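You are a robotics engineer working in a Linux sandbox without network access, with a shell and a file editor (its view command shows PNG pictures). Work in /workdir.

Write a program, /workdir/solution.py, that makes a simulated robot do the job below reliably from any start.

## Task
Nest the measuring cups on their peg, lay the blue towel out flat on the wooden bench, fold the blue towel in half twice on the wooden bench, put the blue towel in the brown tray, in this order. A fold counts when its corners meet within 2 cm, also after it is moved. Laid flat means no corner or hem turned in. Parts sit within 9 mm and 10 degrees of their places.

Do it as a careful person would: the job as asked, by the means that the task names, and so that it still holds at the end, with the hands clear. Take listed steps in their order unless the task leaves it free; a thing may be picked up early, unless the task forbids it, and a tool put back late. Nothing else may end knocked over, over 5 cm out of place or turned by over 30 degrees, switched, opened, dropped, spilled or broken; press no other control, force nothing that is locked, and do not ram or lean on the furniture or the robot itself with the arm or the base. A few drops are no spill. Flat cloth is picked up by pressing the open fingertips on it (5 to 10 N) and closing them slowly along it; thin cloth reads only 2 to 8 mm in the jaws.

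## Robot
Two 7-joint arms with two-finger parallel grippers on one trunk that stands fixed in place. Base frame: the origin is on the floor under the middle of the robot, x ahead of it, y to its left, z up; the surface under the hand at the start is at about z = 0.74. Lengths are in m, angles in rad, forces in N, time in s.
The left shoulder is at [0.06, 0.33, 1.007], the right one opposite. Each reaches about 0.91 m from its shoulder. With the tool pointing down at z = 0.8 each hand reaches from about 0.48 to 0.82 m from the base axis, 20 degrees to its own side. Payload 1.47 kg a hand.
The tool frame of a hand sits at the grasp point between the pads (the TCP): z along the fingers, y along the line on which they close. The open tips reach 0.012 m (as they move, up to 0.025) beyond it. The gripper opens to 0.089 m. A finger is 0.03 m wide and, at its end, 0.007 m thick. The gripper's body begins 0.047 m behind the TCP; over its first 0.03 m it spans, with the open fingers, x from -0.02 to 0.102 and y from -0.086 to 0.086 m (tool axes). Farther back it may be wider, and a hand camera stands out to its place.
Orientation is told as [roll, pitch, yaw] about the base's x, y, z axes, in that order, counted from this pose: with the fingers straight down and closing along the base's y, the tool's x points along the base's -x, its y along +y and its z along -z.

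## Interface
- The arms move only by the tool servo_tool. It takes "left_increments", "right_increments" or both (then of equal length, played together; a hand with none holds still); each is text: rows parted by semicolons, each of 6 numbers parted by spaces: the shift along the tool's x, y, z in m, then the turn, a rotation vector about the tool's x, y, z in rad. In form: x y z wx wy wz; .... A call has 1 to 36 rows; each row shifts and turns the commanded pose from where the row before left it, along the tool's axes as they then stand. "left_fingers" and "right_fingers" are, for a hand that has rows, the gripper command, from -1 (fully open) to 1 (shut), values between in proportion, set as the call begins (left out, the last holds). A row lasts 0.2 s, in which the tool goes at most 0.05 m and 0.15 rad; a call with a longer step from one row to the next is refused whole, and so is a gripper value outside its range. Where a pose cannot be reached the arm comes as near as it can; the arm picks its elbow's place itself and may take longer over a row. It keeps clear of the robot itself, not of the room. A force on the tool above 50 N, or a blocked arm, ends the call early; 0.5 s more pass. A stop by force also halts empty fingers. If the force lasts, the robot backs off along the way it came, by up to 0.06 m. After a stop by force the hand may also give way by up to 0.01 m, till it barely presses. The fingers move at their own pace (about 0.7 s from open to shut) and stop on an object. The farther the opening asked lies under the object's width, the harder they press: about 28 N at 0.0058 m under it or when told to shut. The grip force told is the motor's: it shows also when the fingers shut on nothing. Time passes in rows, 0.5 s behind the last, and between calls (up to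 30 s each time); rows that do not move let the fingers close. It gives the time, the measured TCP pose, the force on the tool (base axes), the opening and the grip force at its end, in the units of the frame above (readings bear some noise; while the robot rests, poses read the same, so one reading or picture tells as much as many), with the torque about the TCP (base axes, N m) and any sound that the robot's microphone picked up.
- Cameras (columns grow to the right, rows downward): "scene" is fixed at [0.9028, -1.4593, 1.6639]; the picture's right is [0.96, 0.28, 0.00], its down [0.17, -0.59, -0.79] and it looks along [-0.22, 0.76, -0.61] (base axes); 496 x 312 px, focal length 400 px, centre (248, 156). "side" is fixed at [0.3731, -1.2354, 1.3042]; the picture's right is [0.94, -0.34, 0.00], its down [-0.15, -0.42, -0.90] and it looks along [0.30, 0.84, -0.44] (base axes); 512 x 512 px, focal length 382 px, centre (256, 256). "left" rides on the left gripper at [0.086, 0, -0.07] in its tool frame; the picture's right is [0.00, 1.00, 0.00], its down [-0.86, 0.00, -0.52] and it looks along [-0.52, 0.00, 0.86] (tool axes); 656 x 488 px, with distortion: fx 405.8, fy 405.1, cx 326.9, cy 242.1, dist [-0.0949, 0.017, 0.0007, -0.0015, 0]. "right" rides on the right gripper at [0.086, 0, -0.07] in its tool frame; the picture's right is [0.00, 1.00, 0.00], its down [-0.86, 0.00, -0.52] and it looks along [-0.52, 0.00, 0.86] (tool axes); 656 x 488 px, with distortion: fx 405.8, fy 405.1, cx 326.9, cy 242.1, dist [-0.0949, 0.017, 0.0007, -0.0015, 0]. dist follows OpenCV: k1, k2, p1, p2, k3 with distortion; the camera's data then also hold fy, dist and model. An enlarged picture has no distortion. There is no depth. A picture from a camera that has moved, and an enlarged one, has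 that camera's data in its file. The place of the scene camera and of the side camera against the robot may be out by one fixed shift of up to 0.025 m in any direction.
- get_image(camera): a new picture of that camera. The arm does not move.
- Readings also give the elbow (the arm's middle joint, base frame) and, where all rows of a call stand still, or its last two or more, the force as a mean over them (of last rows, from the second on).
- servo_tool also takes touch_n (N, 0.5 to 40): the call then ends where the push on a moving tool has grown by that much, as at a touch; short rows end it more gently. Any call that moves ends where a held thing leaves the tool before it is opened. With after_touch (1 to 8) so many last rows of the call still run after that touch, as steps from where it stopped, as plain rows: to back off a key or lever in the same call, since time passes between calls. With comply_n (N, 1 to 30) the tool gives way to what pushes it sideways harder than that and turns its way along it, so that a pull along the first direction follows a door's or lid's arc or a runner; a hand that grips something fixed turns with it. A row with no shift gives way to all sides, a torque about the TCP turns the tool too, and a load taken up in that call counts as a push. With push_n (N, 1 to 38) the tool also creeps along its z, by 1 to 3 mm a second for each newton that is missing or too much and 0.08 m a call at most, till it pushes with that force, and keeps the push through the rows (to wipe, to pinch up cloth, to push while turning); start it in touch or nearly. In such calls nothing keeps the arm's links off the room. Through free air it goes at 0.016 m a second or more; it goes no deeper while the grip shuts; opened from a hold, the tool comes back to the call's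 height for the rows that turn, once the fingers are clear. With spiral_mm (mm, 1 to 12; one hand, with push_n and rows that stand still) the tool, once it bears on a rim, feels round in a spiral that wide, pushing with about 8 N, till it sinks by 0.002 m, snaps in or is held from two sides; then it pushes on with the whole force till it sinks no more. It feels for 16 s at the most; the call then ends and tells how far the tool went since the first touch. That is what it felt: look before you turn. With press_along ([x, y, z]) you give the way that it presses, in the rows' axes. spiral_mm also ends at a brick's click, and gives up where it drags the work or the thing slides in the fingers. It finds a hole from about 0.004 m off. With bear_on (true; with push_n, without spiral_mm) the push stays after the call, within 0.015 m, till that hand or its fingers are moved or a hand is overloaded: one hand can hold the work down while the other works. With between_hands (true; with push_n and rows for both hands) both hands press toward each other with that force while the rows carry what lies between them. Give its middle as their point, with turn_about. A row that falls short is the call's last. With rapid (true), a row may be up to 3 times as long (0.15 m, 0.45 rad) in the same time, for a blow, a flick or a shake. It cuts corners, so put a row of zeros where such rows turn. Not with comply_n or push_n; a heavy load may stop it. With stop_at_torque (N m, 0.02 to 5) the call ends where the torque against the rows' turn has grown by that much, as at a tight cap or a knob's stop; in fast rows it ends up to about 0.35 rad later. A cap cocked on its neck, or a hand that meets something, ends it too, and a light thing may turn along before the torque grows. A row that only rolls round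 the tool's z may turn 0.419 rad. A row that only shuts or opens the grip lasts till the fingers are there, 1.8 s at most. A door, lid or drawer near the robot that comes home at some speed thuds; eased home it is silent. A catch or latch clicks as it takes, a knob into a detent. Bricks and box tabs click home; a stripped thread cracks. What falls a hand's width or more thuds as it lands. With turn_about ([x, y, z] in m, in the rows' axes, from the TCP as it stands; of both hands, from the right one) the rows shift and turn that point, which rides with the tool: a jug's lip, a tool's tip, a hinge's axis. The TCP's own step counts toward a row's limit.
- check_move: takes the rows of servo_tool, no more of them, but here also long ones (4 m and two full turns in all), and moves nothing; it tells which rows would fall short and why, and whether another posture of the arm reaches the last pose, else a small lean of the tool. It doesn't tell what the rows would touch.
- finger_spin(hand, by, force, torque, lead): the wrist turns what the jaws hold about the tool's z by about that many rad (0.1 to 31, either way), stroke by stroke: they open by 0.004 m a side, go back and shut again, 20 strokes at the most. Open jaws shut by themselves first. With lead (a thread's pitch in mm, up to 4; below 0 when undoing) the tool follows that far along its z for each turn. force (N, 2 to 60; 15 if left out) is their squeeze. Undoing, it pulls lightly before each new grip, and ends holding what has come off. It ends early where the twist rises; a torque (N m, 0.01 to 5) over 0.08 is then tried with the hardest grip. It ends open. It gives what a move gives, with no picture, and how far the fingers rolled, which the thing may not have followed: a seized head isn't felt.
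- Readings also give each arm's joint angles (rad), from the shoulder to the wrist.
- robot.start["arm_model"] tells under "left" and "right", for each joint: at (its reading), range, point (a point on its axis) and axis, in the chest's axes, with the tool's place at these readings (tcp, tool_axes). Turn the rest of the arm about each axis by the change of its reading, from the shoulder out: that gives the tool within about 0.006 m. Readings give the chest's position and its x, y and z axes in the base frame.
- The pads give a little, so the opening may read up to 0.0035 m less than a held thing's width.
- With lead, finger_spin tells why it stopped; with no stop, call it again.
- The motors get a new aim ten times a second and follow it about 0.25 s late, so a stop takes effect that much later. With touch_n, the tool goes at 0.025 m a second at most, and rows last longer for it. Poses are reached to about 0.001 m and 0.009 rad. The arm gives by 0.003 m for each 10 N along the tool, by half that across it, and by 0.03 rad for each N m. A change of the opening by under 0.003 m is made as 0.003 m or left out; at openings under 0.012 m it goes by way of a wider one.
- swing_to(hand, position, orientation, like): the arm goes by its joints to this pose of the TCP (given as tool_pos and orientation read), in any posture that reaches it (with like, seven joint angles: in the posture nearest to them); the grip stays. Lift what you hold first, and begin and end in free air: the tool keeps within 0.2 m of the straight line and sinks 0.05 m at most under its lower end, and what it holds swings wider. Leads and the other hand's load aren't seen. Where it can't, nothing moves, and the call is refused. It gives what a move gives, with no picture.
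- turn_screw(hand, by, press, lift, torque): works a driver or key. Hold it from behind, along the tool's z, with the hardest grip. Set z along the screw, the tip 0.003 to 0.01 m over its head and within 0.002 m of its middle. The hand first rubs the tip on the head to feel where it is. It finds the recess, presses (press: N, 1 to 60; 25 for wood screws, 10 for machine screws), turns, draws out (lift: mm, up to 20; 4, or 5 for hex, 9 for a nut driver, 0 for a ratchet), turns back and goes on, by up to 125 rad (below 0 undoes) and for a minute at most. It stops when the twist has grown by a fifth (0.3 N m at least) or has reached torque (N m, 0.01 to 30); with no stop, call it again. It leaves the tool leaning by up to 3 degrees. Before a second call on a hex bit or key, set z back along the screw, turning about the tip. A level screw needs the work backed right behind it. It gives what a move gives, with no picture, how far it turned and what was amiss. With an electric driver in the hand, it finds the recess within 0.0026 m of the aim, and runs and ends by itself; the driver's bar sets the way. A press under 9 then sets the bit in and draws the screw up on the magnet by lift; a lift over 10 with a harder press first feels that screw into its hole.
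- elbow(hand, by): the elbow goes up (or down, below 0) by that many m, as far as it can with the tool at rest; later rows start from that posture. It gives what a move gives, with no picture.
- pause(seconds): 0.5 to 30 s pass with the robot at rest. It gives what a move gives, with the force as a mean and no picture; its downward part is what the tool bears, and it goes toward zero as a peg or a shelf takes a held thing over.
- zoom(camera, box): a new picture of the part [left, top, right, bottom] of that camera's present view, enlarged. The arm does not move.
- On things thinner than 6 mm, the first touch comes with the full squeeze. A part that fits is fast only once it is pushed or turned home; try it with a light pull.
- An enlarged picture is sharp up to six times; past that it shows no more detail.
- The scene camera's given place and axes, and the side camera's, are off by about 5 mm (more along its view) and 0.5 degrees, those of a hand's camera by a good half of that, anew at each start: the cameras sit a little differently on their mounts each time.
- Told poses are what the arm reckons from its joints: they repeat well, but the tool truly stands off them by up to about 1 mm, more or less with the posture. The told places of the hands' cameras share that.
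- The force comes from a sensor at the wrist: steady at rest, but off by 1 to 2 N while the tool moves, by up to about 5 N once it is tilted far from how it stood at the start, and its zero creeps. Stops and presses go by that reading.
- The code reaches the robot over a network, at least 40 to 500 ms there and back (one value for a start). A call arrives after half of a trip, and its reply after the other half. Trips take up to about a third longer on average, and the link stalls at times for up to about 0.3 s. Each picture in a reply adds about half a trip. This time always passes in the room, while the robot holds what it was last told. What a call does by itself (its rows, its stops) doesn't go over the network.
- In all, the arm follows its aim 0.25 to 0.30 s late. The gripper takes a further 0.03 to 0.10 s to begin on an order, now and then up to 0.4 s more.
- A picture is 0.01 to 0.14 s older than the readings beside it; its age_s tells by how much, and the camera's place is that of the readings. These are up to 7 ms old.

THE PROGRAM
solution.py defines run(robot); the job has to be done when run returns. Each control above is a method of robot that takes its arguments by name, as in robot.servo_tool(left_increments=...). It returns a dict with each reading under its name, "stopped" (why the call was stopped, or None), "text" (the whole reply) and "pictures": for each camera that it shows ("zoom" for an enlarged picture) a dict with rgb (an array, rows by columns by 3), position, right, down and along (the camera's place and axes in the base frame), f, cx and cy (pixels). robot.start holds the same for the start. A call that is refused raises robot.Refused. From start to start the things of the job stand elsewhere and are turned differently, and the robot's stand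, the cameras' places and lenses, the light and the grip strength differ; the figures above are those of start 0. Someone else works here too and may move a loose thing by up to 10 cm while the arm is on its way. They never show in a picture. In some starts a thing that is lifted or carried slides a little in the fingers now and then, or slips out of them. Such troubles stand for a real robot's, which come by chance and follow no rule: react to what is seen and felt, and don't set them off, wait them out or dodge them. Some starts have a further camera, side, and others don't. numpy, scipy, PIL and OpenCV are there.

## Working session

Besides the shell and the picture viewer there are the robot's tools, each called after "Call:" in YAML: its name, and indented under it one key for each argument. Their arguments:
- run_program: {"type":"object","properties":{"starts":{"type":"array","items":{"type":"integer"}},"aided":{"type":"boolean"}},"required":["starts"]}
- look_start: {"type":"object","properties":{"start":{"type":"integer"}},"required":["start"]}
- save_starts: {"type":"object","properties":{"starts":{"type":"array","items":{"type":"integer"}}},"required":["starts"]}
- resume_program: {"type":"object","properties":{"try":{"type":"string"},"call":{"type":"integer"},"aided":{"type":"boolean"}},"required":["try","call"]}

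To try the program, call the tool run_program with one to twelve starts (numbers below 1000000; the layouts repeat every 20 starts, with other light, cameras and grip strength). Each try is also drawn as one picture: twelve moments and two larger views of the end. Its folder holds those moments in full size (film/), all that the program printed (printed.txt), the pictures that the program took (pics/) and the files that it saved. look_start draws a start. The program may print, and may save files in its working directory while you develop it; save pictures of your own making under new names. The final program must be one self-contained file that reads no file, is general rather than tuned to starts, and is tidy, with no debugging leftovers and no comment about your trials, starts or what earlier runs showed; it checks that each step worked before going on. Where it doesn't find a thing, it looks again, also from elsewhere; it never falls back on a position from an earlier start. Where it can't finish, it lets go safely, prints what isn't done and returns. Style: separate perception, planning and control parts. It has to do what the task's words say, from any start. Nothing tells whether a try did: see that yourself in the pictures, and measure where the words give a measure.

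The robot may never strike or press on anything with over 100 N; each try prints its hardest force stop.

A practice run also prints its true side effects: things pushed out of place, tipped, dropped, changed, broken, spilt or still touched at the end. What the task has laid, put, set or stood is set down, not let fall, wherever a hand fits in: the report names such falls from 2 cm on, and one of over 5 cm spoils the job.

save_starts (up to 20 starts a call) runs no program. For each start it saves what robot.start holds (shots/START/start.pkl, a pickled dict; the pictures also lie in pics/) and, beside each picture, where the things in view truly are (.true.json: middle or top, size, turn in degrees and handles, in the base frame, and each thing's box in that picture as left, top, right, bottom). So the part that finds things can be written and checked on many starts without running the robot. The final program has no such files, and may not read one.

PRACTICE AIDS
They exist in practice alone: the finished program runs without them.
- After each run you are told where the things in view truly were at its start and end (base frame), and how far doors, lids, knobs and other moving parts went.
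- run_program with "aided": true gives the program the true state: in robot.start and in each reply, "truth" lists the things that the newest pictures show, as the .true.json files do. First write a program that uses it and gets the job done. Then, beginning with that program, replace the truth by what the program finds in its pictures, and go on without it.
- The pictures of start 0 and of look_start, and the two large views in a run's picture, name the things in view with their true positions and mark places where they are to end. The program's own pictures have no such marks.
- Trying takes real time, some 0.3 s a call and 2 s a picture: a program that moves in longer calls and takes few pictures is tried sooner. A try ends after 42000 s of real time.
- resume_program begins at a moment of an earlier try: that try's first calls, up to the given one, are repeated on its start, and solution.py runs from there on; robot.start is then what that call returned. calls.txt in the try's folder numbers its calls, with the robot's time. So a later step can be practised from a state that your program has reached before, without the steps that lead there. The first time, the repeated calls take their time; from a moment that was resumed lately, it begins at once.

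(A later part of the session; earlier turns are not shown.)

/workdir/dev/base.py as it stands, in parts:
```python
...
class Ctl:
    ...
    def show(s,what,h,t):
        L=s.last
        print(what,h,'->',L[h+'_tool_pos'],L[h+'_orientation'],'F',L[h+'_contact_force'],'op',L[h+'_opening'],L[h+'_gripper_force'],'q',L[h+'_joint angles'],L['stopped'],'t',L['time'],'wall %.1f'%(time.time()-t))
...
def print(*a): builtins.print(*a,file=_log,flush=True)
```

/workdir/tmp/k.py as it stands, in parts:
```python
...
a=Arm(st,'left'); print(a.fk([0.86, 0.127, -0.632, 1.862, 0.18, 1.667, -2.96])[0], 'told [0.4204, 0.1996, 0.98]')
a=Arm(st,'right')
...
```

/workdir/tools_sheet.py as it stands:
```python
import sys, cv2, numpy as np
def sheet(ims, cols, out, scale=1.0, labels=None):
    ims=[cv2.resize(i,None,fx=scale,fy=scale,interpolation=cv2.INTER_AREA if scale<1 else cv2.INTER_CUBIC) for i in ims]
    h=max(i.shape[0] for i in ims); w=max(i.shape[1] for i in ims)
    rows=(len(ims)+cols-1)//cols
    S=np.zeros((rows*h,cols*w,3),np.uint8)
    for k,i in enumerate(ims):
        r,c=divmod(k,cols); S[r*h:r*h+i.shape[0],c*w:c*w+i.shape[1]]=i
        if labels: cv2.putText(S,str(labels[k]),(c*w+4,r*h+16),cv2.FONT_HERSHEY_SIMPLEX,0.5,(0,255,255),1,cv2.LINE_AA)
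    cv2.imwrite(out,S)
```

Call:
run_program:
  starts: [0,1,3]
  aided: true

```text
start 0: the program ran to its end; ended at 16 s after 13 calls; force stops 0; side effects: blue towel is still touched; picture: runs/004_start0/film.png
truly, at the start (base frame, m): teal measuring cup middle [0.438, 0.175, 0.784], turned -91.0 degrees; yellow measuring cup middle [0.403, 0.354, 0.772], turned -114.0 degrees; pink measuring cup middle [0.585, 0.193, 0.772], turned 179.0 degrees; orange measuring cup middle [0.678, 0.066, 0.756], turned 1.0 degrees; white measuring cup middle [0.668, 0.331, 0.772], turned 101.0 degrees; blue towel middle [0.412, -0.174, 0.765], its own corners [[0.491, -0.258, 0.741], [0.449, -0.118, 0.76], [0.411, -0.122, 0.815], [0.359, -0.29, 0.742]], 22% lying open; wooden bench top [0.665, -0.16, 0.74], turned -90.0 degrees; linen tray top [0.472, -0.551, 0.746], turned -80.0 degrees; cup board middle [0.535, 0.232, 0.746], turned -91.0 degrees
truly, at the end (base frame, m): teal measuring cup middle [0.438, 0.175, 0.784], turned -91.0 degrees; yellow measuring cup middle [0.403, 0.354, 0.772], turned -114.0 degrees; pink measuring cup middle [0.585, 0.193, 0.772], turned 179.0 degrees; orange measuring cup middle [0.678, 0.066, 0.756], turned 1.0 degrees; white measuring cup middle [0.668, 0.331, 0.772], turned 101.0 degrees; blue towel middle [0.442, -0.096, 1.008], its own corners [[0.511, -0.131, 0.938], [0.426, -0.147, 0.761], [0.448, -0.085, 0.896], [0.466, -0.1, 1.249]], 13% lying open; wooden bench top [0.665, -0.16, 0.74], turned -90.0 degrees; linen tray top [0.472, -0.551, 0.746], turned -80.0 degrees; cup board middle [0.535, 0.232, 0.746], turned -91.0 degrees

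start 1: the program ran to its end; ended at 22 s after 13 calls; force stops 0; side effects: blue towel is still touched; picture: runs/004_start1/film.png
truly, at the start (base frame, m): teal measuring cup middle [0.376, 0.245, 0.784], turned -93.0 degrees; yellow measuring cup middle [0.342, 0.414, 0.774], turned -36.0 degrees; pink measuring cup middle [0.528, 0.246, 0.772], turned -163.0 degrees; orange measuring cup middle [0.742, 0.291, 0.76], turned 142.0 degrees; white measuring cup middle [0.556, 0.413, 0.772], turned -145.0 degrees; blue towel middle [0.448, -0.02, 0.759], its own corners [[0.518, -0.128, 0.741], [0.47, 0.037, 0.741], [0.515, 0.026, 0.761], [0.332, -0.106, 0.742]], 29% lying open; wooden bench top [0.665, -0.06, 0.74], turned -90.0 degrees; linen tray top [0.459, -0.418, 0.746], turned -103.0 degrees; cup board middle [0.476, 0.299, 0.746], turned -93.0 degrees
truly, at the end (base frame, m): teal measuring cup middle [0.376, 0.245, 0.784], turned -93.0 degrees; yellow measuring cup middle [0.342, 0.414, 0.774], turned -36.0 degrees; pink measuring cup middle [0.528, 0.246, 0.772], turned -163.0 degrees; orange measuring cup middle [0.742, 0.291, 0.76], turned 142.0 degrees; white measuring cup middle [0.556, 0.413, 0.772], turned -145.0 degrees; blue towel middle [0.445, -0.096, 1.007], its own corners [[0.439, -0.113, 0.934], [0.391, -0.051, 0.755], [0.49, -0.145, 0.898], [0.431, -0.099, 1.255]], 15% lying open; wooden bench top [0.665, -0.06, 0.74], turned -90.0 degrees; linen tray top [0.459, -0.418, 0.746], turned -103.0 degrees; cup board middle [0.476, 0.299, 0.746], turned -93.0 degrees

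start 3: the program ran to its end; ended at 20 s after 13 calls; force stops 0; side effects: blue towel is still touched; picture: runs/004_start3/film.png
truly, at the start (base frame, m): teal measuring cup middle [0.407, 0.136, 0.784], turned -15.0 degrees; yellow measuring cup middle [0.496, 0.399, 0.768], turned 101.0 degrees; pink measuring cup middle [0.535, 0.227, 0.772], turned -180.0 degrees; orange measuring cup middle [0.712, 0.135, 0.756], turned 69.0 degrees; white measuring cup middle [0.661, 0.321, 0.772], turned 21.0 degrees; blue towel middle [0.475, -0.034, 0.759], its own corners [[0.553, -0.141, 0.741], [0.515, 0.031, 0.741], [0.579, 0.073, 0.76], [0.318, -0.08, 0.741]], 33% lying open; wooden bench top [0.665, -0.11, 0.74], turned -90.0 degrees; linen tray top [0.472, -0.387, 0.746], turned -108.0 degrees; cup board middle [0.485, 0.265, 0.746], turned -90.0 degrees; brown tray middle [0.472, -0.387, 0.757], turned -108.0 degrees
truly, at the end (base frame, m): teal measuring cup middle [0.407, 0.136, 0.784], turned -15.0 degrees; yellow measuring cup middle [0.496, 0.399, 0.768], turned 101.0 degrees; pink measuring cup middle [0.535, 0.227, 0.772], turned -180.0 degrees; orange measuring cup middle [0.712, 0.135, 0.756], turned 69.0 degrees; white measuring cup middle [0.661, 0.321, 0.772], turned 21.0 degrees; blue towel middle [0.46, -0.097, 1.053], its own corners [[0.472, -0.125, 0.997], [0.395, -0.062, 0.809], [0.412, -0.105, 0.914], [0.454, -0.123, 1.235]], 14% lying open; wooden bench top [0.665, -0.11, 0.74], turned -90.0 degrees; linen tray top [0.472, -0.387, 0.746], turned -108.0 degrees; cup board middle [0.485, 0.265, 0.746], turned -90.0 degrees
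```

```bash
cd /workdir; for s in 0 1 3; do grep -v TOWEL runs/004_start$s/log.txt | sed 's/q \[[^]]*\]//' | cut -c1-220; done; python3 -c "
from tools_sheet import *
import glob
ims=[]
for s in [0,1,3]:
    R=sorted(glob.glob(f'runs/004_start{s}/pics/*_right.png'))
    ims+=[cv2.imread(f) for f in R[2:4]]
    for c in ['side','left']:
        ims.append(cv2.imread(sorted(glob.glob(f'runs/004_start{s}/pics/*_{c}.png'))[-1]))
sheet(ims,4,'tmp/a.png',0.75)
"
```

```text
move [ 0.3673 -0.2718  0.85  ] [ 0.      0.     -0.4286] right -> [0.3667, -0.2721, 0.8497] [0.0, 0.004, -0.422] F [0.0, -0.3, 0.1] op 0.0528 0.0  None t 1.8 wall 1.4
move [ 0.3673 -0.2718  0.775 ] [ 0.      0.     -0.4286] right -> [0.3672, -0.2726, 0.7753] [-0.002, 0.005, -0.433] F [-0.2, -0.3, 0.4] op 0.0528 0.2  None t 3.0 wall 1.9
move [ 0.3673 -0.2718  0.75  ] [ 0.      0.     -0.4286] right -> [0.3679, -0.2715, 0.7661] [0.002, 0.004, -0.431] F [-0.5, -0.5, 2.4] op 0.0532 0.2  stopped in row 1 (right hand): the force on the tool changed by as muc
time: 4.4
left_tool_pos: [0.3455, 0.185, 1.1052]
left_orientation: [0.0, 0.0, 0.002]
left_contact_force: [-0.2, 0.2, -0.1]
left_moment: [-0.02, -0.01, 0.0]
left_opening: 0.0888
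left_gripper_force: 0.0
left_joint angles: [0.909, -0.559, -0.309, 2.126, -0.161, 1.552, -2.492]
left_elbow: [0.0032, 0.428
grip right -> [0.3688, -0.2717, 0.7681] [0.002, -0.002, -0.427] F [-0.9, -0.3, 7.3] op 0.0024 28.0  None t 7.2 wall 13.5
move [ 0.45 -0.1   1.27] [ 0.  -0.4  0. ] right -> [0.4475, -0.0981, 1.2702] [-0.001, -0.403, -0.002] F [0.0, -0.3, -0.6] op 0.002 28.5  None t 10.9 wall 14.8
swing [0.45 0.3  1.05] left -> [0.4503, 0.3005, 1.0496] [0.003, -0.998, -1.571] F [-5.1, -3.2, -3.2] op 0.0888 0.1  None t 16.0 wall 16.5
move [ 0.3481 -0.0941  0.85  ] [ 0.      0.     -0.9328] right -> [0.3476, -0.094, 0.8505] [-0.002, 0.005, -0.934] F [0.1, 0.0, 0.1] op 0.0528 0.1  None t 2.1 wall 1.5
move [ 0.3481 -0.0941  0.775 ] [ 0.      0.     -0.9328] right -> [0.3481, -0.0932, 0.7756] [-0.003, 0.007, -0.93] F [-0.2, -0.2, 0.1] op 0.0528 0.0  None t 3.6 wall 1.7
move [ 0.3481 -0.0941  0.75  ] [ 0.      0.     -0.9328] right -> [0.3482, -0.0937, 0.7653] [0.0, 0.007, -0.93] F [-0.2, -0.2, 1.2] op 0.0528 0.2  stopped in row 1 (right hand): the force on the tool changed by as much a
time: 5.1
left_tool_pos: [0.3799, 0.2631, 1.086]
left_orientation: [0.0, -0.002, 0.0]
left_contact_force: [-0.1, 0.0, 0.0]
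left_moment: [0.0, -0.01, 0.0]
left_opening: 0.0889
left_gripper_force: 0.1
left_joint angles: [1.435, -0.862, -0.757, 2.135, -0.553, 1.689, -2.332]
left_elbow: [0.0689, 0.5312,
grip right -> [0.3493, -0.0925, 0.7674] [0.002, 0.004, -0.934] F [-0.6, -1.0, 6.2] op 0.0072 3.3  None t 12.6 wall 31.4
move [ 0.45 -0.1   1.27] [ 0.  -0.4  0. ] right -> [0.448, -0.0983, 1.2693] [-0.003, -0.398, -0.001] F [0.3, -0.1, -0.9] op 0.003 23.9  None t 16.2 wall 13.9
swing [0.45 0.3  1.05] left -> [0.45, 0.3004, 1.0498] [0.002, -1.0, -1.571] F [0.3, 0.8, 1.1] op 0.0889 0.0  None t 21.8 wall 17.2
move [ 0.3372 -0.0744  0.85  ] [ 0.      0.     -1.2858] right -> [0.3377, -0.0743, 0.8495] [0.004, -0.003, -1.29] F [-0.2, 0.0, 0.2] op 0.0528 0.0  None t 2.8 wall 1.9
move [ 0.3372 -0.0744  0.775 ] [ 0.      0.     -1.2858] right -> [0.3383, -0.0743, 0.7746] [0.002, -0.003, -1.288] F [-0.1, 0.1, 0.5] op 0.0528 0.0  None t 4.4 wall 2.1
move [ 0.3372 -0.0744  0.75  ] [ 0.      0.     -1.2858] right -> [0.3374, -0.0742, 0.766] [0.005, -0.002, -1.288] F [-0.8, 0.1, 2.5] op 0.0528 0.1  stopped in row 1 (right hand): the force on the tool changed by as much
time: 6.0
left_tool_pos: [0.4052, 0.2221, 1.035]
left_orientation: [-0.002, 0.002, 0.002]
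left_contact_force: [0.0, 0.0, -0.1]
left_moment: [-0.01, -0.01, 0.0]
left_opening: 0.0888
left_gripper_force: 0.0
left_joint angles: [0.653, -0.417, -0.293, 2.232, -0.119, 1.312, -2.724]
left_elbow: [0.0111, 0
grip right -> [0.339, -0.0729, 0.7682] [0.009, 0.0, -1.284] F [0.4, 0.4, 6.1] op 0.0048 19.1  None t 9.9 wall 15.8
move [ 0.45 -0.1   1.27] [ 0.  -0.4  0. ] right -> [0.4522, -0.1002, 1.2688] [-0.006, -0.393, 0.0] F [0.3, 0.2, -0.7] op 0.0036 28.1  None t 13.7 wall 17.8
swing [0.45 0.3  1.05] left -> [0.4499, 0.3001, 1.0504] [-0.005, -0.998, -1.562] F [0.3, -0.4, 0.3] op 0.0888 0.0  None t 19.9 wall 22.4
```

View /workdir/tmp/a.png

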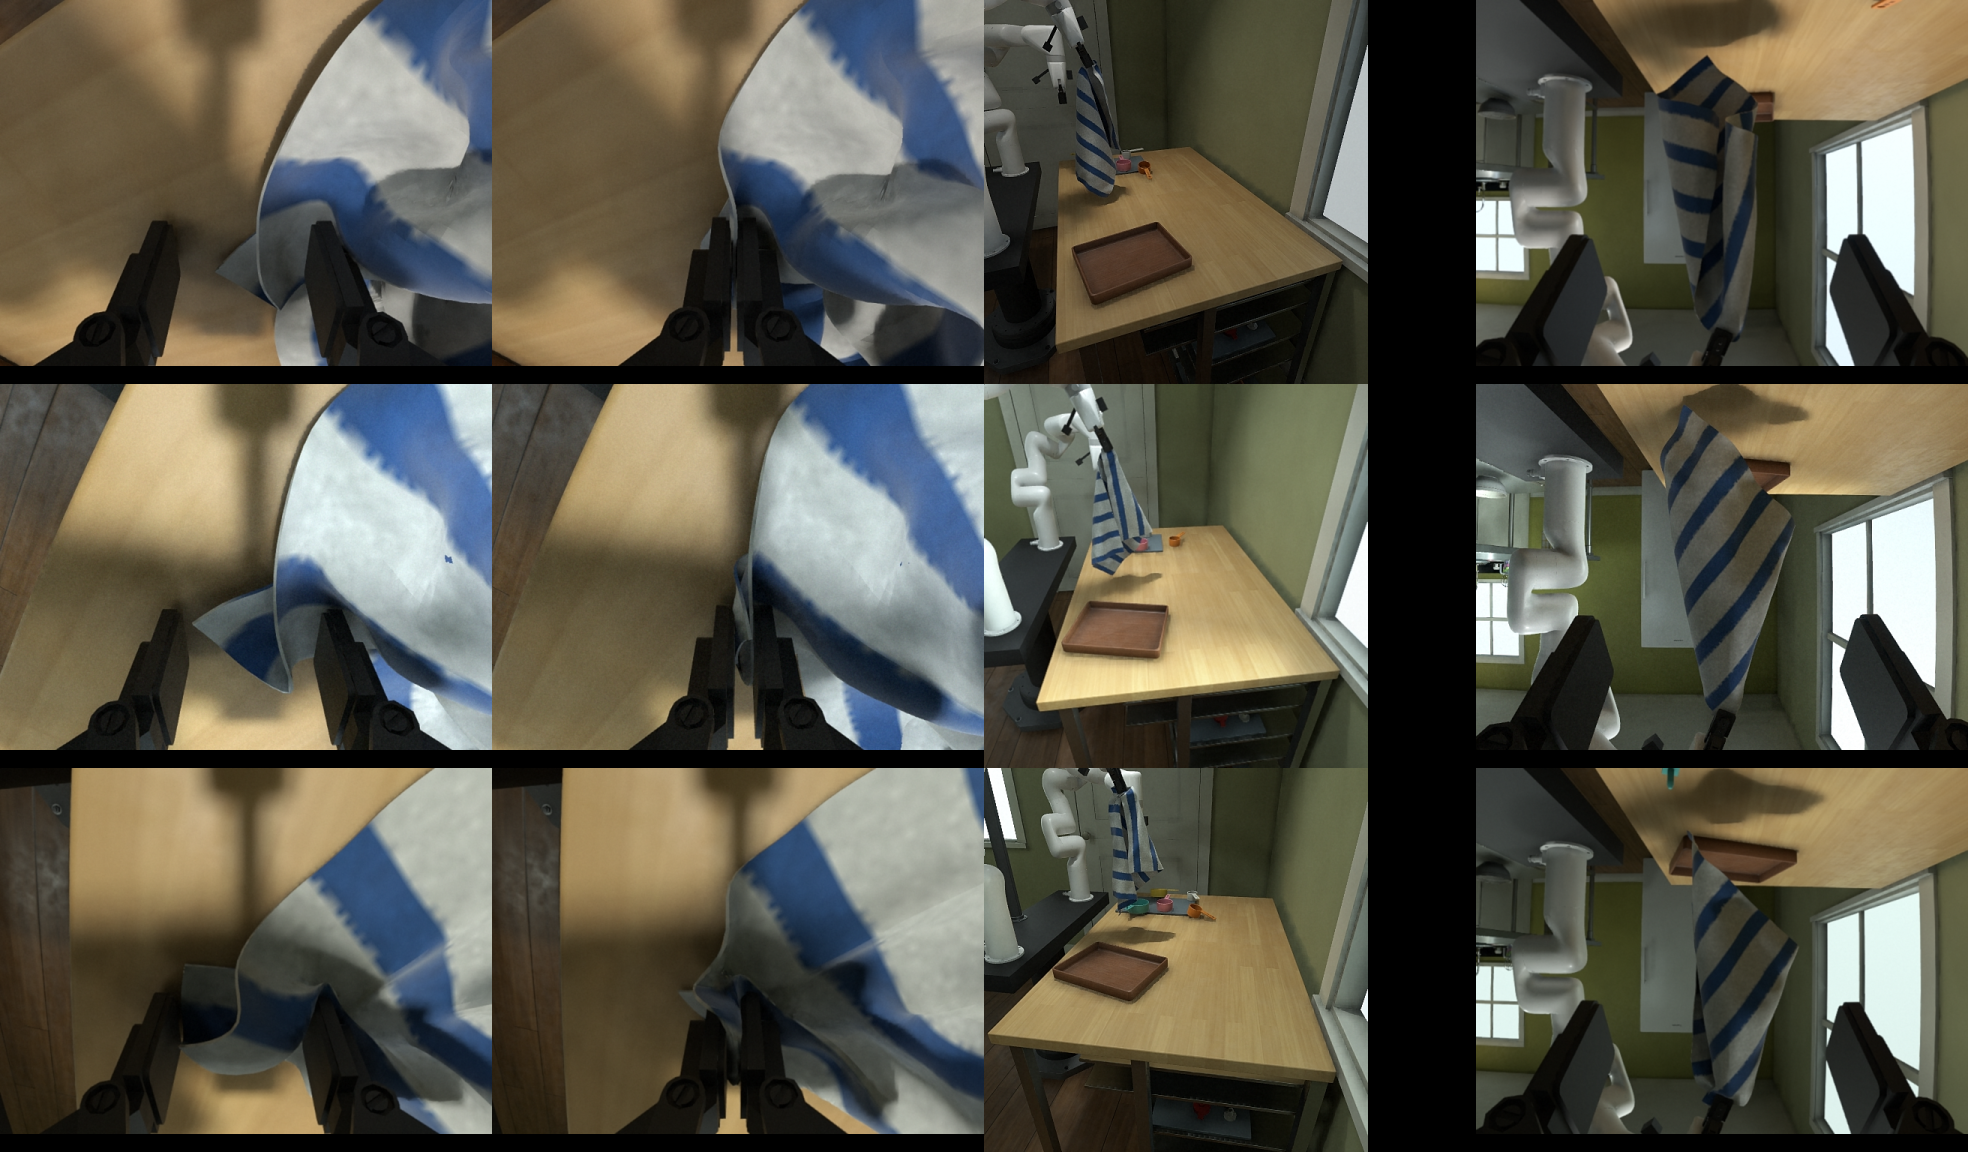

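```bash
cd /workdir; mkdir -p src; cat > src/00_head.py <<'E'
"""Nest the measuring cups, lay the towel flat, fold it twice and put it in the tray."""
import numpy as np
import cv2
from scipy.optimize import least_squares
from scipy.spatial.transform import Rotation

HANDS = ("left", "right")
SIDE = {"left": 1.0, "right": -1.0}
UP = np.array([0.0, 0.0, 1.0])
BENCH_Z = 0.74

# ----------------------------------------------------------------------------
# Geometry
# ----------------------------------------------------------------------------
FINGERS_DOWN = np.diag([-1.0, 1.0, -1.0])


def unit(v):
    v = np.asarray(v, float)
    return v / max(np.linalg.norm(v), 1e-12)


def wrap(angle):
    return (angle + np.pi) % (2 * np.pi) - np.pi


def heading(v):
    return float(np.arctan2(v[1], v[0]))


def direction(angle):
    return np.array([np.cos(angle), np.sin(angle)])


def normal(v):
    """The plane vector turned a quarter turn counterclockwise."""
    return np.array([-v[1], v[0]])


def at_height(xy, z):
    return np.array([xy[0], xy[1], z])


def turn(vector):
    return cv2.Rodrigues(np.asarray(vector, float))[0]


def turn_vector(matrix):
    return Rotation.from_matrix(matrix).as_rotvec()


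def tool_axes(yaw, lean=(0.0, 0.0)):
    """Fingers down at this yaw, then swung toward the plane vector lean by its length (rad)."""
    return turn([lean[1], -lean[0], 0.0]) @ turn([0.0, 0.0, yaw]) @ FINGERS_DOWN

E
cat > src/10_control.py <<'E'

# ----------------------------------------------------------------------------
# Control: arms
# ----------------------------------------------------------------------------
class Kinematics:
    """Forward and inverse kinematics of one arm, from the model that the robot tells."""

    def __init__(self, start, hand):
        model = start["arm_model"][hand]
        chest = np.array(start["chest position"])
        self.side = SIDE[hand]
        self.zero = np.array(model["at"])
        self.limits = np.array(model["range"])
        self.points = np.array(model["point"]) + chest
        self.axes = np.array([unit(a) for a in model["axis"]])
        self.tcp = np.array(model["tcp"]) + chest
        self.tool = np.array(model["tool_axes"]).T

    def forward(self, joints):
        """The tool's place and axes, and each joint's place and axis."""
        rot, shift, points, axes = np.eye(3), np.zeros(3), [], []
        for point, axis, angle in zip(self.points, self.axes, joints - self.zero):
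            points.append(rot @ point + shift)
            axes.append(rot @ axis)
            step = turn(axis * angle)
            shift = shift + rot @ (point - step @ point)
            rot = rot @ step
        return rot @ self.tcp + shift, rot @ self.tool, np.array(points), np.array(axes)

    def solve(self, place, axes, seed):
        joints = np.array(seed, float)
        for _ in range(40):
            tcp, tool, points, joint_axes = self.forward(joints)
            error = np.r_[place - tcp, 0.3 * turn_vector(axes @ tool.T)]
            if np.linalg.norm(error) < 3e-4:
                return joints
            jacobian = np.r_[np.cross(joint_axes, tcp - points).T, 0.3 * joint_axes.T]
            step = jacobian.T @ np.linalg.solve(jacobian @ jacobian.T + 1e-4 * np.eye(6), error)
            joints = joints + step * min(1.0, 0.4 / np.abs(step).max())
            joints[:6] = np.clip(joints[:6], self.limits[:6, 0] + 0.05, self.limits[:6, 1] - 0.05)
        return None

    def posture(self, place, axes):
        """Joint angles with the elbow up and the last joint unwound, or None out of reach."""
        wrist = place - 0.25 * axes[:, 2] - self.points[0]
        seed = np.array([-self.side * heading(wrist), 0.2, 0.0, 1.8, 0.0, 1.2, 0.0])
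        tool = self.forward(seed)[1]
        roll = heading(tool.T @ axes[:, 0])
        seed[6] = -self.side * roll
        joints = self.solve(place, axes, seed)
        if joints is not None:
            joints[6] = wrap(joints[6])
        return joints

    def strain(self, place, axes):
        """How awkward a pose is: under 1 is well in reach, infinite is out of it."""
        joints = self.posture(place, axes)
        if joints is None:
            return np.inf
        return max(abs(joints[6]) / 2.75, (1.5 - joints[3]) / 0.85, (joints[3] - 1.5) / 1.4)


class Arms:
    """Moves the hands along paths given in the base frame."""

    ROW_SHIFT, ROW_TURN, ROWS = 0.048, 0.145, 36
    FULL_OPENING = 0.0888

    def __init__(self, robot):
        self.robot = robot
        self.state = robot.start
        self.model = {hand: Kinematics(robot.start, hand) for hand in HANDS}

    def place(self, hand):
        return np.array(self.state[hand + "_tool_pos"])

    def axes(self, hand):
        return Rotation.from_euler("xyz", self.state[hand + "_orientation"]).as_matrix() @ FINGERS_DOWN

    def joints(self, hand):
        return np.array(self.state[hand + "_joint angles"])

    def force(self, hand):
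        return np.array(self.state[hand + "_contact_force"])

    def opening(self, hand):
        return self.state[hand + "_opening"]

    def _servo(self, rows, openings, options):
        arguments = dict(options)
        for hand, hand_rows in rows.items():
            arguments[hand + "_increments"] = "; ".join(" ".join(f"{v:.6f}" for v in row) for row in hand_rows)
            if hand in openings:
                arguments[hand + "_fingers"] = float(np.clip(1 - 2 * openings[hand] / self.FULL_OPENING, -1, 1))
        self.state = self.robot.servo_tool(**arguments)
        return not self.state["stopped"]

    def follow(self, paths, speed=0.24, openings=None, **options):
        """Runs the hands together through their lists of (place, axes); False if the robot stopped early."""
        poses = {hand: (self.place(hand), self.axes(hand)) for hand in paths}
        rows = {hand: [] for hand in paths}
        for goals in zip(*paths.values()):
            legs = {hand: (place - poses[hand][0], turn_vector(poses[hand][1].T @ axes))
                    for hand, (place, axes) in zip(paths, goals)}
            count = max(max(np.linalg.norm(shift) / min(0.2 * speed, self.ROW_SHIFT),
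                            np.linalg.norm(twist) / self.ROW_TURN) for shift, twist in legs.values())
            count = max(1, int(np.ceil(count - 1e-6)))
            for (hand, (shift, twist)), goal in zip(legs.items(), goals):
                for k in range(count):
                    axes = poses[hand][1] @ turn(twist * k / count)
                    rows[hand].append(np.r_[axes.T @ shift, twist] / count)
                poses[hand] = goal
        total = len(next(iter(rows.values())))
        return all(self._servo({hand: r[first:first + self.ROWS] for hand, r in rows.items()}, openings or {}, options)
                   for first in range(0, total, self.ROWS))

    def move(self, hand, place, axes=None, opening=None, **options):
        """A straight move of one hand."""
        axes = self.axes(hand) if axes is None else axes
        return self.follow({hand: [(np.asarray(place, float), axes)]},
                           openings=None if opening is None else {hand: opening}, **options)

    def shift(self, shifts, **options):
        """Shifts each hand by its vector, keeping its axes."""
        return self.follow({hand: [(self.place(hand) + by, self.axes(hand))] for hand, by in shifts.items()}, **options)

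    def grip(self, openings, rows=1, **options):
        """Sets the fingers while the hands stand still."""
        return self._servo({hand: [np.zeros(6)] * rows for hand in openings}, openings, options)

    def pause(self, seconds):
        self.state = self.robot.pause(seconds=seconds)

    def route(self, hand, place, axes):
        """Poses along the straight way to a goal, turning the way that keeps the wrist off its stop."""
        model, start, start_axes = self.model[hand], self.place(hand), self.axes(hand)
        cross = np.cross(start_axes[:, 2], axes[:, 2])
        swing = unit(cross) * np.arctan2(np.linalg.norm(cross), start_axes[:, 2] @ axes[:, 2])
        roll = heading((turn(swing) @ start_axes).T @ axes[:, 0])
        joints = self.joints(hand)
        for share in (0.25, 0.5, 0.75, 1.0):
            step = model.solve(start + share * (place - start),
                               turn(share * swing) @ start_axes @ turn([0, 0, share * roll]), joints)
            joints = joints if step is None else step
        goal = model.posture(place, axes)
        if goal is not None:
            roll -= model.side * 2 * np.pi * round((goal[6] - joints[6]) / (2 * np.pi))
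        return lambda share: (start + share * (place - start),
                              turn(share * swing) @ start_axes @ turn([0, 0, share * roll]))

    def travel(self, goals, openings=None, speed=0.24):
        """Takes the hands through free air to their (place, axes); True if all arrive."""
        routes = {hand: self.route(hand, np.asarray(place, float), axes) for hand, (place, axes) in goals.items()}
        self.follow({hand: [route(share) for share in (1 / 3, 2 / 3, 1.0)] for hand, route in routes.items()},
                    speed=speed, openings=openings)
        return all(self.is_at(hand, *goal) for hand, goal in goals.items())

    def swing(self, hand, place, axes):
        """Goes by the joints into the natural posture for a pose; False where the robot refuses."""
        joints = self.model[hand].posture(np.asarray(place, float), axes)
        like = {} if joints is None else {"like": [float(q) for q in np.clip(joints, -3.0, 3.0)]}
        angles = Rotation.from_matrix(axes @ FINGERS_DOWN).as_euler("xyz")
        try:
            self.state = self.robot.swing_to(hand=hand, position=[float(v) for v in place],
                                             orientation=[float(v) for v in angles], **like)
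        except self.robot.Refused:
            return False
        return self.is_at(hand, place, axes)

    def is_at(self, hand, place, axes):
        return (np.linalg.norm(self.place(hand) - place) < 0.008
                and np.linalg.norm(turn_vector(self.axes(hand).T @ axes)) < 0.04)

E
cat > dev/dbg.py <<'E'

# ---- development only ----
import time, os, pickle, builtins
np.set_printoptions(precision=3, suppress=True, linewidth=250)
_log = open('log.txt', 'a')
def log(*a): builtins.print(*a, file=_log, flush=True)
def start_no():
    import re
    m = re.search(r'start(\d+)', os.getcwd()); return int(m.group(1)) if m else 0
class Spy:
    def __init__(s, robot):
        s._r = robot; s.start = robot.start; s.Refused = robot.Refused; s.n = 0; s.truth = robot.start.get('truth'); s.t = 0
    def __getattr__(s, name):
        f = getattr(s._r, name)
        def call(**kw):
            t = time.time(); s.n += 1
            try: r = f(**kw)
            except s.Refused as e:
                log('#%d %s REFUSED %s' % (s.n, name, str(e)[:200])); raise
            if r.get('truth'): s.truth = r['truth']
            if 'time' in r:
                s.t = r['time']
                hs = [h for h in HANDS if h + '_increments' in kw or kw.get('hand') == h] or HANDS
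                opts = {k: v for k, v in kw.items() if 'incr' not in k and k not in ('position', 'orientation', 'like', 'hand')}
                rows = [kw[k].count(';') + 1 for k in kw if 'incr' in k]
                log('#%d t=%.1f w=%.0f %s%s %s' % (s.n, r['time'], time.time() - t, name[:5], rows[:1], ' '.join('%s=%s' % (k[:8], round(v, 2) if isinstance(v, float) else v) for k, v in opts.items())),
                    ' | '.join('%s %s %s F%s op%.4f/%.0f q%s' % (h[0], np.array(r[h + '_tool_pos']), np.round(r[h + '_orientation'], 2), np.array(r[h + '_contact_force']), r[h + '_opening'], r[h + '_gripper_force'], np.round(r[h + '_joint angles'], 1)) for h in hs),
                    (r['stopped'] or '')[:110], r.get('sound', ''))
            else: log('#%d %s %s' % (s.n, name, kw.get('camera', '')))
            return r
        return call
    def thing(s, key):
        for t in s.truth or []:
            if key in t['name']: return t
    def towel(s, cam='scene'):
        s.get_image(camera=cam); t = s.thing('towel')
        if t: log('   TOWEL open', t.get('lies_open'), 'top', t.get('top_z'), t.get('own_corners'), {k: v for k, v in t.items() if k not in ('name', 'centre', 'corners', 'top_z', 'own_corners', 'lies_open', 'box')})
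        return t
E
cat src/00_head.py src/10_control.py > tmp/k.py; cat >> tmp/k.py <<'E'
import pickle,time
np.set_printoptions(precision=2,suppress=True,linewidth=200)
st=pickle.load(open('shots/0/start.pkl','rb'))
for h in HANDS:
    k=Kinematics(st,h)
    for yaw in [0,1,2,3,4,5,6]:
        t=time.time(); q=k.posture(np.array([0.5,SIDE[h]*0.1,0.8]),tool_axes(SIDE[h]*yaw)); print(h,yaw,q,'%.1f ms'%(1000*(time.time()-t)))
print(tool_axes(0,(0.5,0))[:,2], tool_axes(0,(0,0.5))[:,2])
E
python3 tmp/k.py
```

```text
left 0 [ 0.48  0.34  0.    2.13 -0.    0.67 -2.66] 2.0 ms
left 1 [ 0.48  0.34  0.    2.13  0.    0.67 -1.66] 1.1 ms
left 2 [ 0.48  0.34 -0.    2.13  0.    0.67 -0.66] 1.0 ms
left 3 [0.48 0.34 0.   2.13 0.   0.67 0.34] 1.0 ms
left 4 [ 0.48  0.34  0.    2.13 -0.    0.67  1.34] 1.0 ms
left 5 [ 0.48  0.34 -0.    2.13  0.    0.67  2.34] 1.0 ms
left 6 [ 0.48  0.34  0.    2.13  0.    0.67 -2.94] 1.0 ms
right 0 [ 0.48  0.34  0.    2.13  0.    0.67 -2.66] 1.0 ms
right 1 [ 0.48  0.34  0.    2.13  0.    0.67 -1.66] 1.0 ms
right 2 [ 0.48  0.34 -0.    2.13  0.    0.67 -0.66] 1.0 ms
right 3 [0.48 0.34 0.   2.13 0.   0.67 0.34] 1.0 ms
right 4 [0.48 0.34 0.   2.13 0.   0.67 1.34] 1.0 ms
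right 5 [0.48 0.34 0.   2.13 0.   0.67 2.34] 1.0 ms
right 6 [ 0.48  0.34  0.    2.13  0.    0.67 -2.94] 1.0 ms
[ 0.48  0.   -0.88] [ 0.    0.48 -0.88]
```

```bash
cd /workdir; cat > dev/exp_common.py <<'E'
CAM_TILT=0.545
def look_pose(hand, xy, height=0.5):
    """camera straight down over xy"""
    az=heading(np.array(xy)-[0.06,0.33*SIDE[hand]])
    R=tool_axes(az+np.pi, CAM_TILT*direction(az))
    return at_height(xy,BENCH_Z+height)-R@np.array([0.086,0,-0.07]), R
def park(hand):
    return np.array([0.36,0.40*SIDE[hand],1.08]), tool_axes(np.pi)
def best_yaw(a,hand,p,yaw,lean=(0,0)):
    return min([yaw,yaw+np.pi],key=lambda y:a.model[hand].strain(p,tool_axes(y,lean)))
def pinch(a,specs,opening=0.05,push=6,rows=6):
    """specs hand->(xy,closing heading)"""
    G={}
    for h,(xy,cl) in specs.items():
        G[h]=(at_height(xy,0.86),tool_axes(best_yaw(a,h,at_height(xy,0.78),cl-np.pi/2)))
    a.travel(G,openings={h:opening for h in G})
    a.follow({h:[(at_height(G[h][0],0.773),G[h][1])] for h in G})
    for h in G: a.move(h,at_height(G[h][0],0.755),G[h][1],touch_n=3)
    a.grip({h:0 for h in G},rows=rows,push_n=push)
def gap_y(r):
    b=r.thing('board'); t=r.thing('tray'); return (b['centre'][1]+t['top'][1])/2
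E
cat > dev/exp1.py <<'E'
def run(robot):
    r=Spy(robot); a=Arms(r); s=start_no()
    tw=r.thing('towel'); ctr=np.array(tw['centre']); k=np.array(tw['own_corners'][3]); yc=gap_y(r)
    d=unit((ctr-k)[:2]); g=k[:2]+0.015*d
    a.travel({'left':park('left')})
    pinch(a,{'right':(g,heading(d))})
    yaw=heading(-a.axes('right')[:2,0])
    a.follow({'right':[(np.array([0.45,yc,1.0]),tool_axes(yaw,(0.2,0))),(np.array([0.66,yc,1.27]),tool_axes(yaw,(0.9,0)))]})
    r.towel('side')
    a.follow({'right':[(np.array([0.74,yc,1.22]),tool_axes(yaw,(0.9,0))),(np.array([0.62,yc,1.08]),tool_axes(yaw,(0.6,0))),(np.array([0.42,yc,0.90]),tool_axes(yaw,(0.2,0))),(np.array([0.27,yc,0.78]),tool_axes(yaw,(0.0,0)))]})
    a.grip({'right':0.06})
    a.shift({'right':0.15*UP})
    a.travel({'right':park('right'),'left':look_pose('left',(0.5,yc))},openings={'left':0.089,'right':0.089})
    r.towel('left')
E
cat > mk.sh <<'E'
#!/bin/bash
cd /workdir; cat "$@" > solution.py; python3 -m py_compile solution.py && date
E
chmod +x mk.sh; ./mk.sh src/00_head.py src/10_control.py dev/dbg.py dev/exp_common.py dev/exp1.py
```

```text
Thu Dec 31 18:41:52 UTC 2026
```

Call:
run_program:
  starts: [0,1,2,5,6,8]
  aided: true

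```text
start 0: the program ran to its end; ended at 28 s after 12 calls; force stops 0; side effects: none; picture: runs/005_start0/film.png
truly, at the start (base frame, m): teal measuring cup middle [0.438, 0.175, 0.784], turned -91.0 degrees; yellow measuring cup middle [0.403, 0.354, 0.772], turned -114.0 degrees; pink measuring cup middle [0.585, 0.193, 0.772], turned 179.0 degrees; orange measuring cup middle [0.678, 0.066, 0.756], turned 1.0 degrees; white measuring cup middle [0.668, 0.331, 0.772], turned 101.0 degrees; blue towel middle [0.412, -0.174, 0.765], its own corners [[0.491, -0.258, 0.741], [0.449, -0.118, 0.76], [0.411, -0.122, 0.815], [0.359, -0.29, 0.742]], 22% lying open; wooden bench top [0.665, -0.16, 0.74], turned -90.0 degrees; linen tray top [0.472, -0.551, 0.746], turned -80.0 degrees; cup board middle [0.535, 0.232, 0.746], turned -91.0 degrees
truly, at the end (base frame, m): teal measuring cup middle [0.438, 0.175, 0.784], turned -91.0 degrees; yellow measuring cup middle [0.403, 0.354, 0.772], turned -114.0 degrees; pink measuring cup middle [0.585, 0.193, 0.772], turned 179.0 degrees; orange measuring cup middle [0.678, 0.066, 0.756], turned 1.0 degrees; white measuring cup middle [0.668, 0.331, 0.772], turned 101.0 degrees; blue towel middle [0.47, -0.151, 0.749], its own corners [[0.558, -0.179, 0.745], [0.662, -0.169, 0.741], [0.547, -0.093, 0.743], [0.256, -0.159, 0.772]], 40% lying open; wooden bench top [0.665, -0.16, 0.74], turned -90.0 degrees; linen tray top [0.472, -0.551, 0.746], turned -80.0 degrees; brown tray middle [0.472, -0.551, 0.757], turned -80.0 degrees

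start 1: the program ran to its end; ended at 29 s after 12 calls; force stops 0; side effects: none; picture: runs/005_start1/film.png
truly, at the start (base frame, m): teal measuring cup middle [0.376, 0.245, 0.784], turned -93.0 degrees; yellow measuring cup middle [0.342, 0.414, 0.774], turned -36.0 degrees; pink measuring cup middle [0.528, 0.246, 0.772], turned -163.0 degrees; orange measuring cup middle [0.742, 0.291, 0.76], turned 142.0 degrees; white measuring cup middle [0.556, 0.413, 0.772], turned -145.0 degrees; blue towel middle [0.448, -0.02, 0.759], its own corners [[0.518, -0.128, 0.741], [0.47, 0.037, 0.741], [0.515, 0.026, 0.761], [0.332, -0.106, 0.742]], 29% lying open; wooden bench top [0.665, -0.06, 0.74], turned -90.0 degrees; linen tray top [0.459, -0.418, 0.746], turned -103.0 degrees; cup board middle [0.476, 0.299, 0.746], turned -93.0 degrees
truly, at the end (base frame, m): teal measuring cup middle [0.376, 0.245, 0.784], turned -93.0 degrees; yellow measuring cup middle [0.342, 0.414, 0.774], turned -36.0 degrees; pink measuring cup middle [0.528, 0.246, 0.772], turned -163.0 degrees; orange measuring cup middle [0.742, 0.291, 0.76], turned 142.0 degrees; white measuring cup middle [0.556, 0.413, 0.772], turned -145.0 degrees; blue towel middle [0.461, -0.067, 0.747], its own corners [[0.565, -0.091, 0.742], [0.675, -0.093, 0.741], [0.47, -0.019, 0.741], [0.257, -0.107, 0.729]], 50% lying open; wooden bench top [0.665, -0.06, 0.74], turned -90.0 degrees; linen tray top [0.459, -0.418, 0.746], turned -103.0 degrees; brown tray middle [0.459, -0.418, 0.757], turned -103.0 degrees

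start 2: the program ran to its end; ended at 28 s after 12 calls; force stops 0; side effects: none; picture: runs/005_start2/film.png
truly, at the start (base frame, m): teal measuring cup middle [0.344, 0.186, 0.784], turned -90.0 degrees; yellow measuring cup middle [0.354, 0.348, 0.772], turned 158.0 degrees; pink measuring cup middle [0.491, 0.205, 0.772], turned 180.0 degrees; orange measuring cup middle [0.602, 0.197, 0.772], turned 23.0 degrees; white measuring cup middle [0.57, 0.346, 0.772], turned 124.0 degrees; blue towel middle [0.403, -0.055, 0.761], its own corners [[0.498, -0.135, 0.741], [0.423, 0.003, 0.752], [0.448, -0.01, 0.762], [0.335, -0.171, 0.742]], 27% lying open; wooden bench top [0.615, -0.11, 0.74], turned -90.0 degrees; linen tray top [0.424, -0.418, 0.746], turned -94.0 degrees; cup board middle [0.441, 0.244, 0.746], turned -90.0 degrees; brown tray middle [0.424, -0.418, 0.757], turned -94.0 degrees
truly, at the end (base frame, m): teal measuring cup middle [0.344, 0.186, 0.784], turned -90.0 degrees; yellow measuring cup middle [0.354, 0.348, 0.772], turned 158.0 degrees; pink measuring cup middle [0.491, 0.205, 0.772], turned 180.0 degrees; orange measuring cup middle [0.602, 0.197, 0.772], turned 23.0 degrees; white measuring cup middle [0.57, 0.346, 0.772], turned 124.0 degrees; blue towel middle [0.465, -0.084, 0.752], its own corners [[0.542, -0.1, 0.744], [0.578, -0.103, 0.741], [0.589, -0.09, 0.742], [0.26, -0.091, 0.741]], 33% lying open; wooden bench top [0.615, -0.11, 0.74], turned -90.0 degrees; linen tray top [0.424, -0.418, 0.746], turned -94.0 degrees; brown tray middle [0.424, -0.418, 0.757], turned -94.0 degrees

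start 5: the program ran to its end; ended at 31 s after 12 calls; force stops 0; side effects: none; picture: runs/005_start5/film.png
truly, at the start (base frame, m): teal measuring cup middle [0.367, 0.225, 0.784], turned -28.0 degrees; yellow measuring cup middle [0.42, 0.469, 0.772], turned 180.0 degrees; pink measuring cup middle [0.514, 0.297, 0.772], turned 175.0 degrees; orange measuring cup middle [0.704, 0.246, 0.757], turned 71.0 degrees; white measuring cup middle [0.582, 0.455, 0.772], turned 111.0 degrees; blue towel middle [0.445, -0.039, 0.761], its own corners [[0.532, -0.132, 0.741], [0.459, 0.016, 0.741], [0.516, 0.082, 0.755], [0.341, -0.14, 0.741]], 29% lying open; wooden bench top [0.615, -0.06, 0.74], turned -90.0 degrees; linen tray top [0.395, -0.432, 0.746], turned -91.0 degrees; cup board middle [0.468, 0.34, 0.746], turned -95.0 degrees
truly, at the end (base frame, m): teal measuring cup middle [0.367, 0.225, 0.784], turned -28.0 degrees; yellow measuring cup middle [0.42, 0.469, 0.772], turned 180.0 degrees; pink measuring cup middle [0.514, 0.297, 0.772], turned 175.0 degrees; orange measuring cup middle [0.704, 0.246, 0.757], turned 71.0 degrees; white measuring cup middle [0.582, 0.455, 0.772], turned 111.0 degrees; blue towel middle [0.46, -0.042, 0.749], its own corners [[0.562, -0.088, 0.777], [0.649, -0.049, 0.742], [0.419, 0.024, 0.741], [0.292, -0.134, 0.741]], 42% lying open; wooden bench top [0.615, -0.06, 0.74], turned -90.0 degrees; linen tray top [0.395, -0.432, 0.746], turned -91.0 degrees; brown tray middle [0.395, -0.432, 0.757], turned -91.0 degrees

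start 6: the program ran to its end; ended at 31 s after 12 calls; force stops 0; side effects: none; picture: runs/005_start6/film.png
truly, at the start (base frame, m): teal measuring cup middle [0.335, 0.226, 0.784], turned -100.0 degrees; yellow measuring cup middle [0.357, 0.465, 0.764], turned 147.0 degrees; pink measuring cup middle [0.498, 0.286, 0.772], turned -178.0 degrees; orange measuring cup middle [0.682, 0.187, 0.757], turned 66.0 degrees; white measuring cup middle [0.595, 0.387, 0.772], turned -168.0 degrees; blue towel middle [0.435, -0.12, 0.762], its own corners [[0.552, -0.184, 0.741], [0.424, -0.073, 0.741], [0.46, -0.072, 0.774], [0.405, -0.251, 0.742]], 26% lying open; wooden bench top [0.615, -0.06, 0.74], turned -90.0 degrees; linen tray top [0.428, -0.435, 0.746], turned -88.0 degrees; cup board middle [0.447, 0.323, 0.746], turned -88.0 degrees
truly, at the end (base frame, m): teal measuring cup middle [0.335, 0.226, 0.784], turned -100.0 degrees; yellow measuring cup middle [0.357, 0.465, 0.764], turned 147.0 degrees; pink measuring cup middle [0.498, 0.286, 0.772], turned -178.0 degrees; orange measuring cup middle [0.682, 0.187, 0.757], turned 66.0 degrees; white measuring cup middle [0.595, 0.387, 0.772], turned -168.0 degrees; blue towel middle [0.454, -0.057, 0.751], its own corners [[0.558, -0.058, 0.76], [0.652, -0.123, 0.741], [0.556, -0.036, 0.745], [0.32, -0.073, 0.754]], 36% lying open; wooden bench top [0.615, -0.06, 0.74], turned -90.0 degrees; linen tray top [0.428, -0.435, 0.746], turned -88.0 degrees; brown tray middle [0.428, -0.435, 0.757], turned -88.0 degrees

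start 8: the program ran to its end; ended at 29 s after 12 calls; force stops 0; side effects: none; picture: runs/005_start8/film.png
truly, at the start (base frame, m): teal measuring cup middle [0.386, 0.244, 0.784], turned -91.0 degrees; yellow measuring cup middle [0.339, 0.402, 0.772], turned 115.0 degrees; pink measuring cup middle [0.518, 0.217, 0.772], turned 180.0 degrees; orange measuring cup middle [0.74, 0.286, 0.76], turned 86.0 degrees; white measuring cup middle [0.579, 0.368, 0.772], turned 114.0 degrees; blue towel middle [0.522, -0.045, 0.761], its own corners [[0.639, -0.107, 0.741], [0.522, 0.0, 0.741], [0.564, 0.016, 0.757], [0.427, -0.172, 0.742]], 30% lying open; wooden bench top [0.665, -0.06, 0.74], turned -90.0 degrees; linen tray top [0.459, -0.446, 0.746], turned -95.0 degrees; cup board middle [0.483, 0.301, 0.746], turned -91.0 degrees
truly, at the end (base frame, m): teal measuring cup middle [0.386, 0.244, 0.784], turned -91.0 degrees; yellow measuring cup middle [0.339, 0.402, 0.772], turned 115.0 degrees; pink measuring cup middle [0.518, 0.217, 0.772], turned 180.0 degrees; orange measuring cup middle [0.74, 0.286, 0.76], turned 86.0 degrees; white measuring cup middle [0.579, 0.368, 0.772], turned 114.0 degrees; blue towel middle [0.631, -0.085, 0.758], its own corners [[0.69, -0.164, 0.741], [0.526, 0.005, 0.741], [0.573, -0.038, 0.748], [0.658, -0.193, 0.752]], 23% lying open; wooden bench top [0.665, -0.06, 0.74], turned -90.0 degrees; linen tray top [0.459, -0.446, 0.746], turned -95.0 degrees; brown tray middle [0.459, -0.446, 0.757], turned -95.0 degrees
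```

```bash
cd /workdir; cut -c1-260 runs/005_start0/log.txt; sed -n 5,8p runs/005_start8/log.txt | cut -c1-260; cat > show.py <<'E'
import sys,glob
from tools_sheet import *
# usage: show.py run cam idx cols scale [starts...]
run,cams,idx,cols,scale=sys.argv[1:6]
ims=[];lab=[]
for d in sorted(glob.glob(f'runs/{run}_*'),key=lambda d:int(''.join(c for c in d.split('start')[-1].split('_')[0] if c.isdigit()) or 0)):
    if sys.argv[6:] and d.split('start')[-1] not in sys.argv[6:]: continue
    for cam in cams.split(','):
        F=sorted(glob.glob(f'{d}/pics/*_{cam}.png')) if not cam.startswith('.') else sorted(glob.glob(f'{d}/{cam[1:]}'))
        sel=eval(f'F[{idx}]') if F else []
        for f in ([sel] if isinstance(sel,str) else sel): ims.append(cv2.imread(f)); lab.append(d.split('start')[-1]+' '+f.split('/')[-1][:-4])
sheet(ims,int(cols),'tmp/a.png',float(scale),lab)
E
python3 show.py 005 left -1 3 1
```

```text
#1 t=5.4 w=3 servo[24]  l [0.36  0.4   1.078] [ 0.    0.   -3.14] F[-0.1 -0.1  0. ] op0.0888/0 q[-0.  -0.6 -0.1  2.2 -0.1  1.5 -0.1]  
#2 t=7.3 w=1 servo[6] right_fi=-0.13 r [ 0.365 -0.276  0.86 ] [ 0.    0.   -0.43] F[ 0.1 -0.1  0. ] op0.0500/0 q[ 1.1 -0.6 -0.9  2.7 -0.6  0.9 -2.1]  
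#3 t=8.3 w=2 servo[2]  r [ 0.366 -0.277  0.774] [-0.    0.   -0.43] F[0.1 0.  0.3] op0.0500/0 q[ 1.3 -0.2 -1.2  2.8 -0.5  0.5 -2.2]  
#4 t=9.6 w=4 servo[1] touch_n=3 r [ 0.366 -0.276  0.766] [ 0.   -0.   -0.43] F[-0.3 -0.6  2.6] op0.0500/1 q[ 1.4 -0.2 -1.3  2.8 -0.4  0.4 -2.2] stopped in row 1 (right hand): the force on the tool changed by as much as was asked; the commanded pose now l 
#5 t=11.8 w=11 servo[6] push_n=6 right_fi=1.0 r [ 0.367 -0.276  0.768] [ 0.   -0.   -0.43] F[-1.3 -0.3  7.7] op0.0027/28 q[ 1.4 -0.2 -1.3  2.8 -0.4  0.4 -2.2]  
#6 t=15.2 w=16 servo[14]  r [ 0.658 -0.16   1.269] [ 0.48 -0.8  -0.64] F[ 0.1 -0.3 -0.5] op0.0027/28 q[ 1.2 -0.  -0.9  1.6 -0.5  0.7 -2.1]  
#7 get_image side
   TOWEL open 0.13 top 1.279 [[0.711, -0.191, 0.954], [0.724, -0.158, 0.758], [0.69, -0.135, 0.878], [0.675, -0.162, 1.261]] {}
#8 t=19.4 w=19 servo[17]  r [ 0.268 -0.161  0.78 ] [ 0.    0.   -0.42] F[ 0.1 -0.1  0.3] op0.0027/28 q[ 1.3 -0.3 -0.8  2.9 -0.5  0.5 -1.7]  
#9 t=20.6 w=5 servo[1] right_fi=-0.35 r [ 0.269 -0.16   0.78 ] [ 0.    0.   -0.42] F[-0.1 -0.2  0.3] op0.0596/0 q[ 1.3 -0.3 -0.8  2.9 -0.5  0.5 -1.7]  
#10 t=22.1 w=6 servo[4]  r [ 0.268 -0.159  0.93 ] [ 0.    0.   -0.42] F[-0.1 -0.2  0. ] op0.0596/0 q[ 1.3 -0.8 -0.5  2.7 -0.4  1.2 -1.7]  
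#11 t=27.6 w=5 servo[21] right_fi=-1.0 left_fin=-1.0 l [ 0.476 -0.131  1.136] [0.   0.54 2.31] F[-3.3 -1.4 -1.8] op0.0888/0 q[ 0.4  0.1  0.5  1.7 -0.1  0.8  0. ] | r [ 0.361 -0.399  1.081] [ 0.01 -0.    3.14] F[-0.1 -0.4  0. ] op0.0888/0 q[ 0.3 -0.6 -0.4  2.2 
#12 get_image left
   TOWEL open 0.4 top 0.792 [[0.558, -0.179, 0.745], [0.662, -0.169, 0.741], [0.547, -0.093, 0.743], [0.256, -0.159, 0.772]] {}
#5 t=15.7 w=12 servo[6] push_n=6 right_fi=1.0 r [ 0.438 -0.159  0.767] [-0.    0.    2.49] F[-1.3 -0.4  7.9] op0.0011/20 q[ 0.1  0.2  0.3  2.5 -0.1  0.5  1.2]  
#6 t=19.1 w=13 servo[14]  r [ 0.642 -0.071  1.242] [-0.58  0.63  2.3 ] F[-1.  -0.5 -0.6] op0.0000/17 q[ 0.1  0.1  0.4  1.5 -0.6  0.9  1.4] stopped in row 14 (right hand): the held thing left the tool; the commanded pose is now the measured one 
#7 get_image side
   TOWEL open 0.23 top 0.802 [[0.69, -0.164, 0.741], [0.526, 0.005, 0.741], [0.573, -0.038, 0.748], [0.658, -0.193, 0.752]] {}
```

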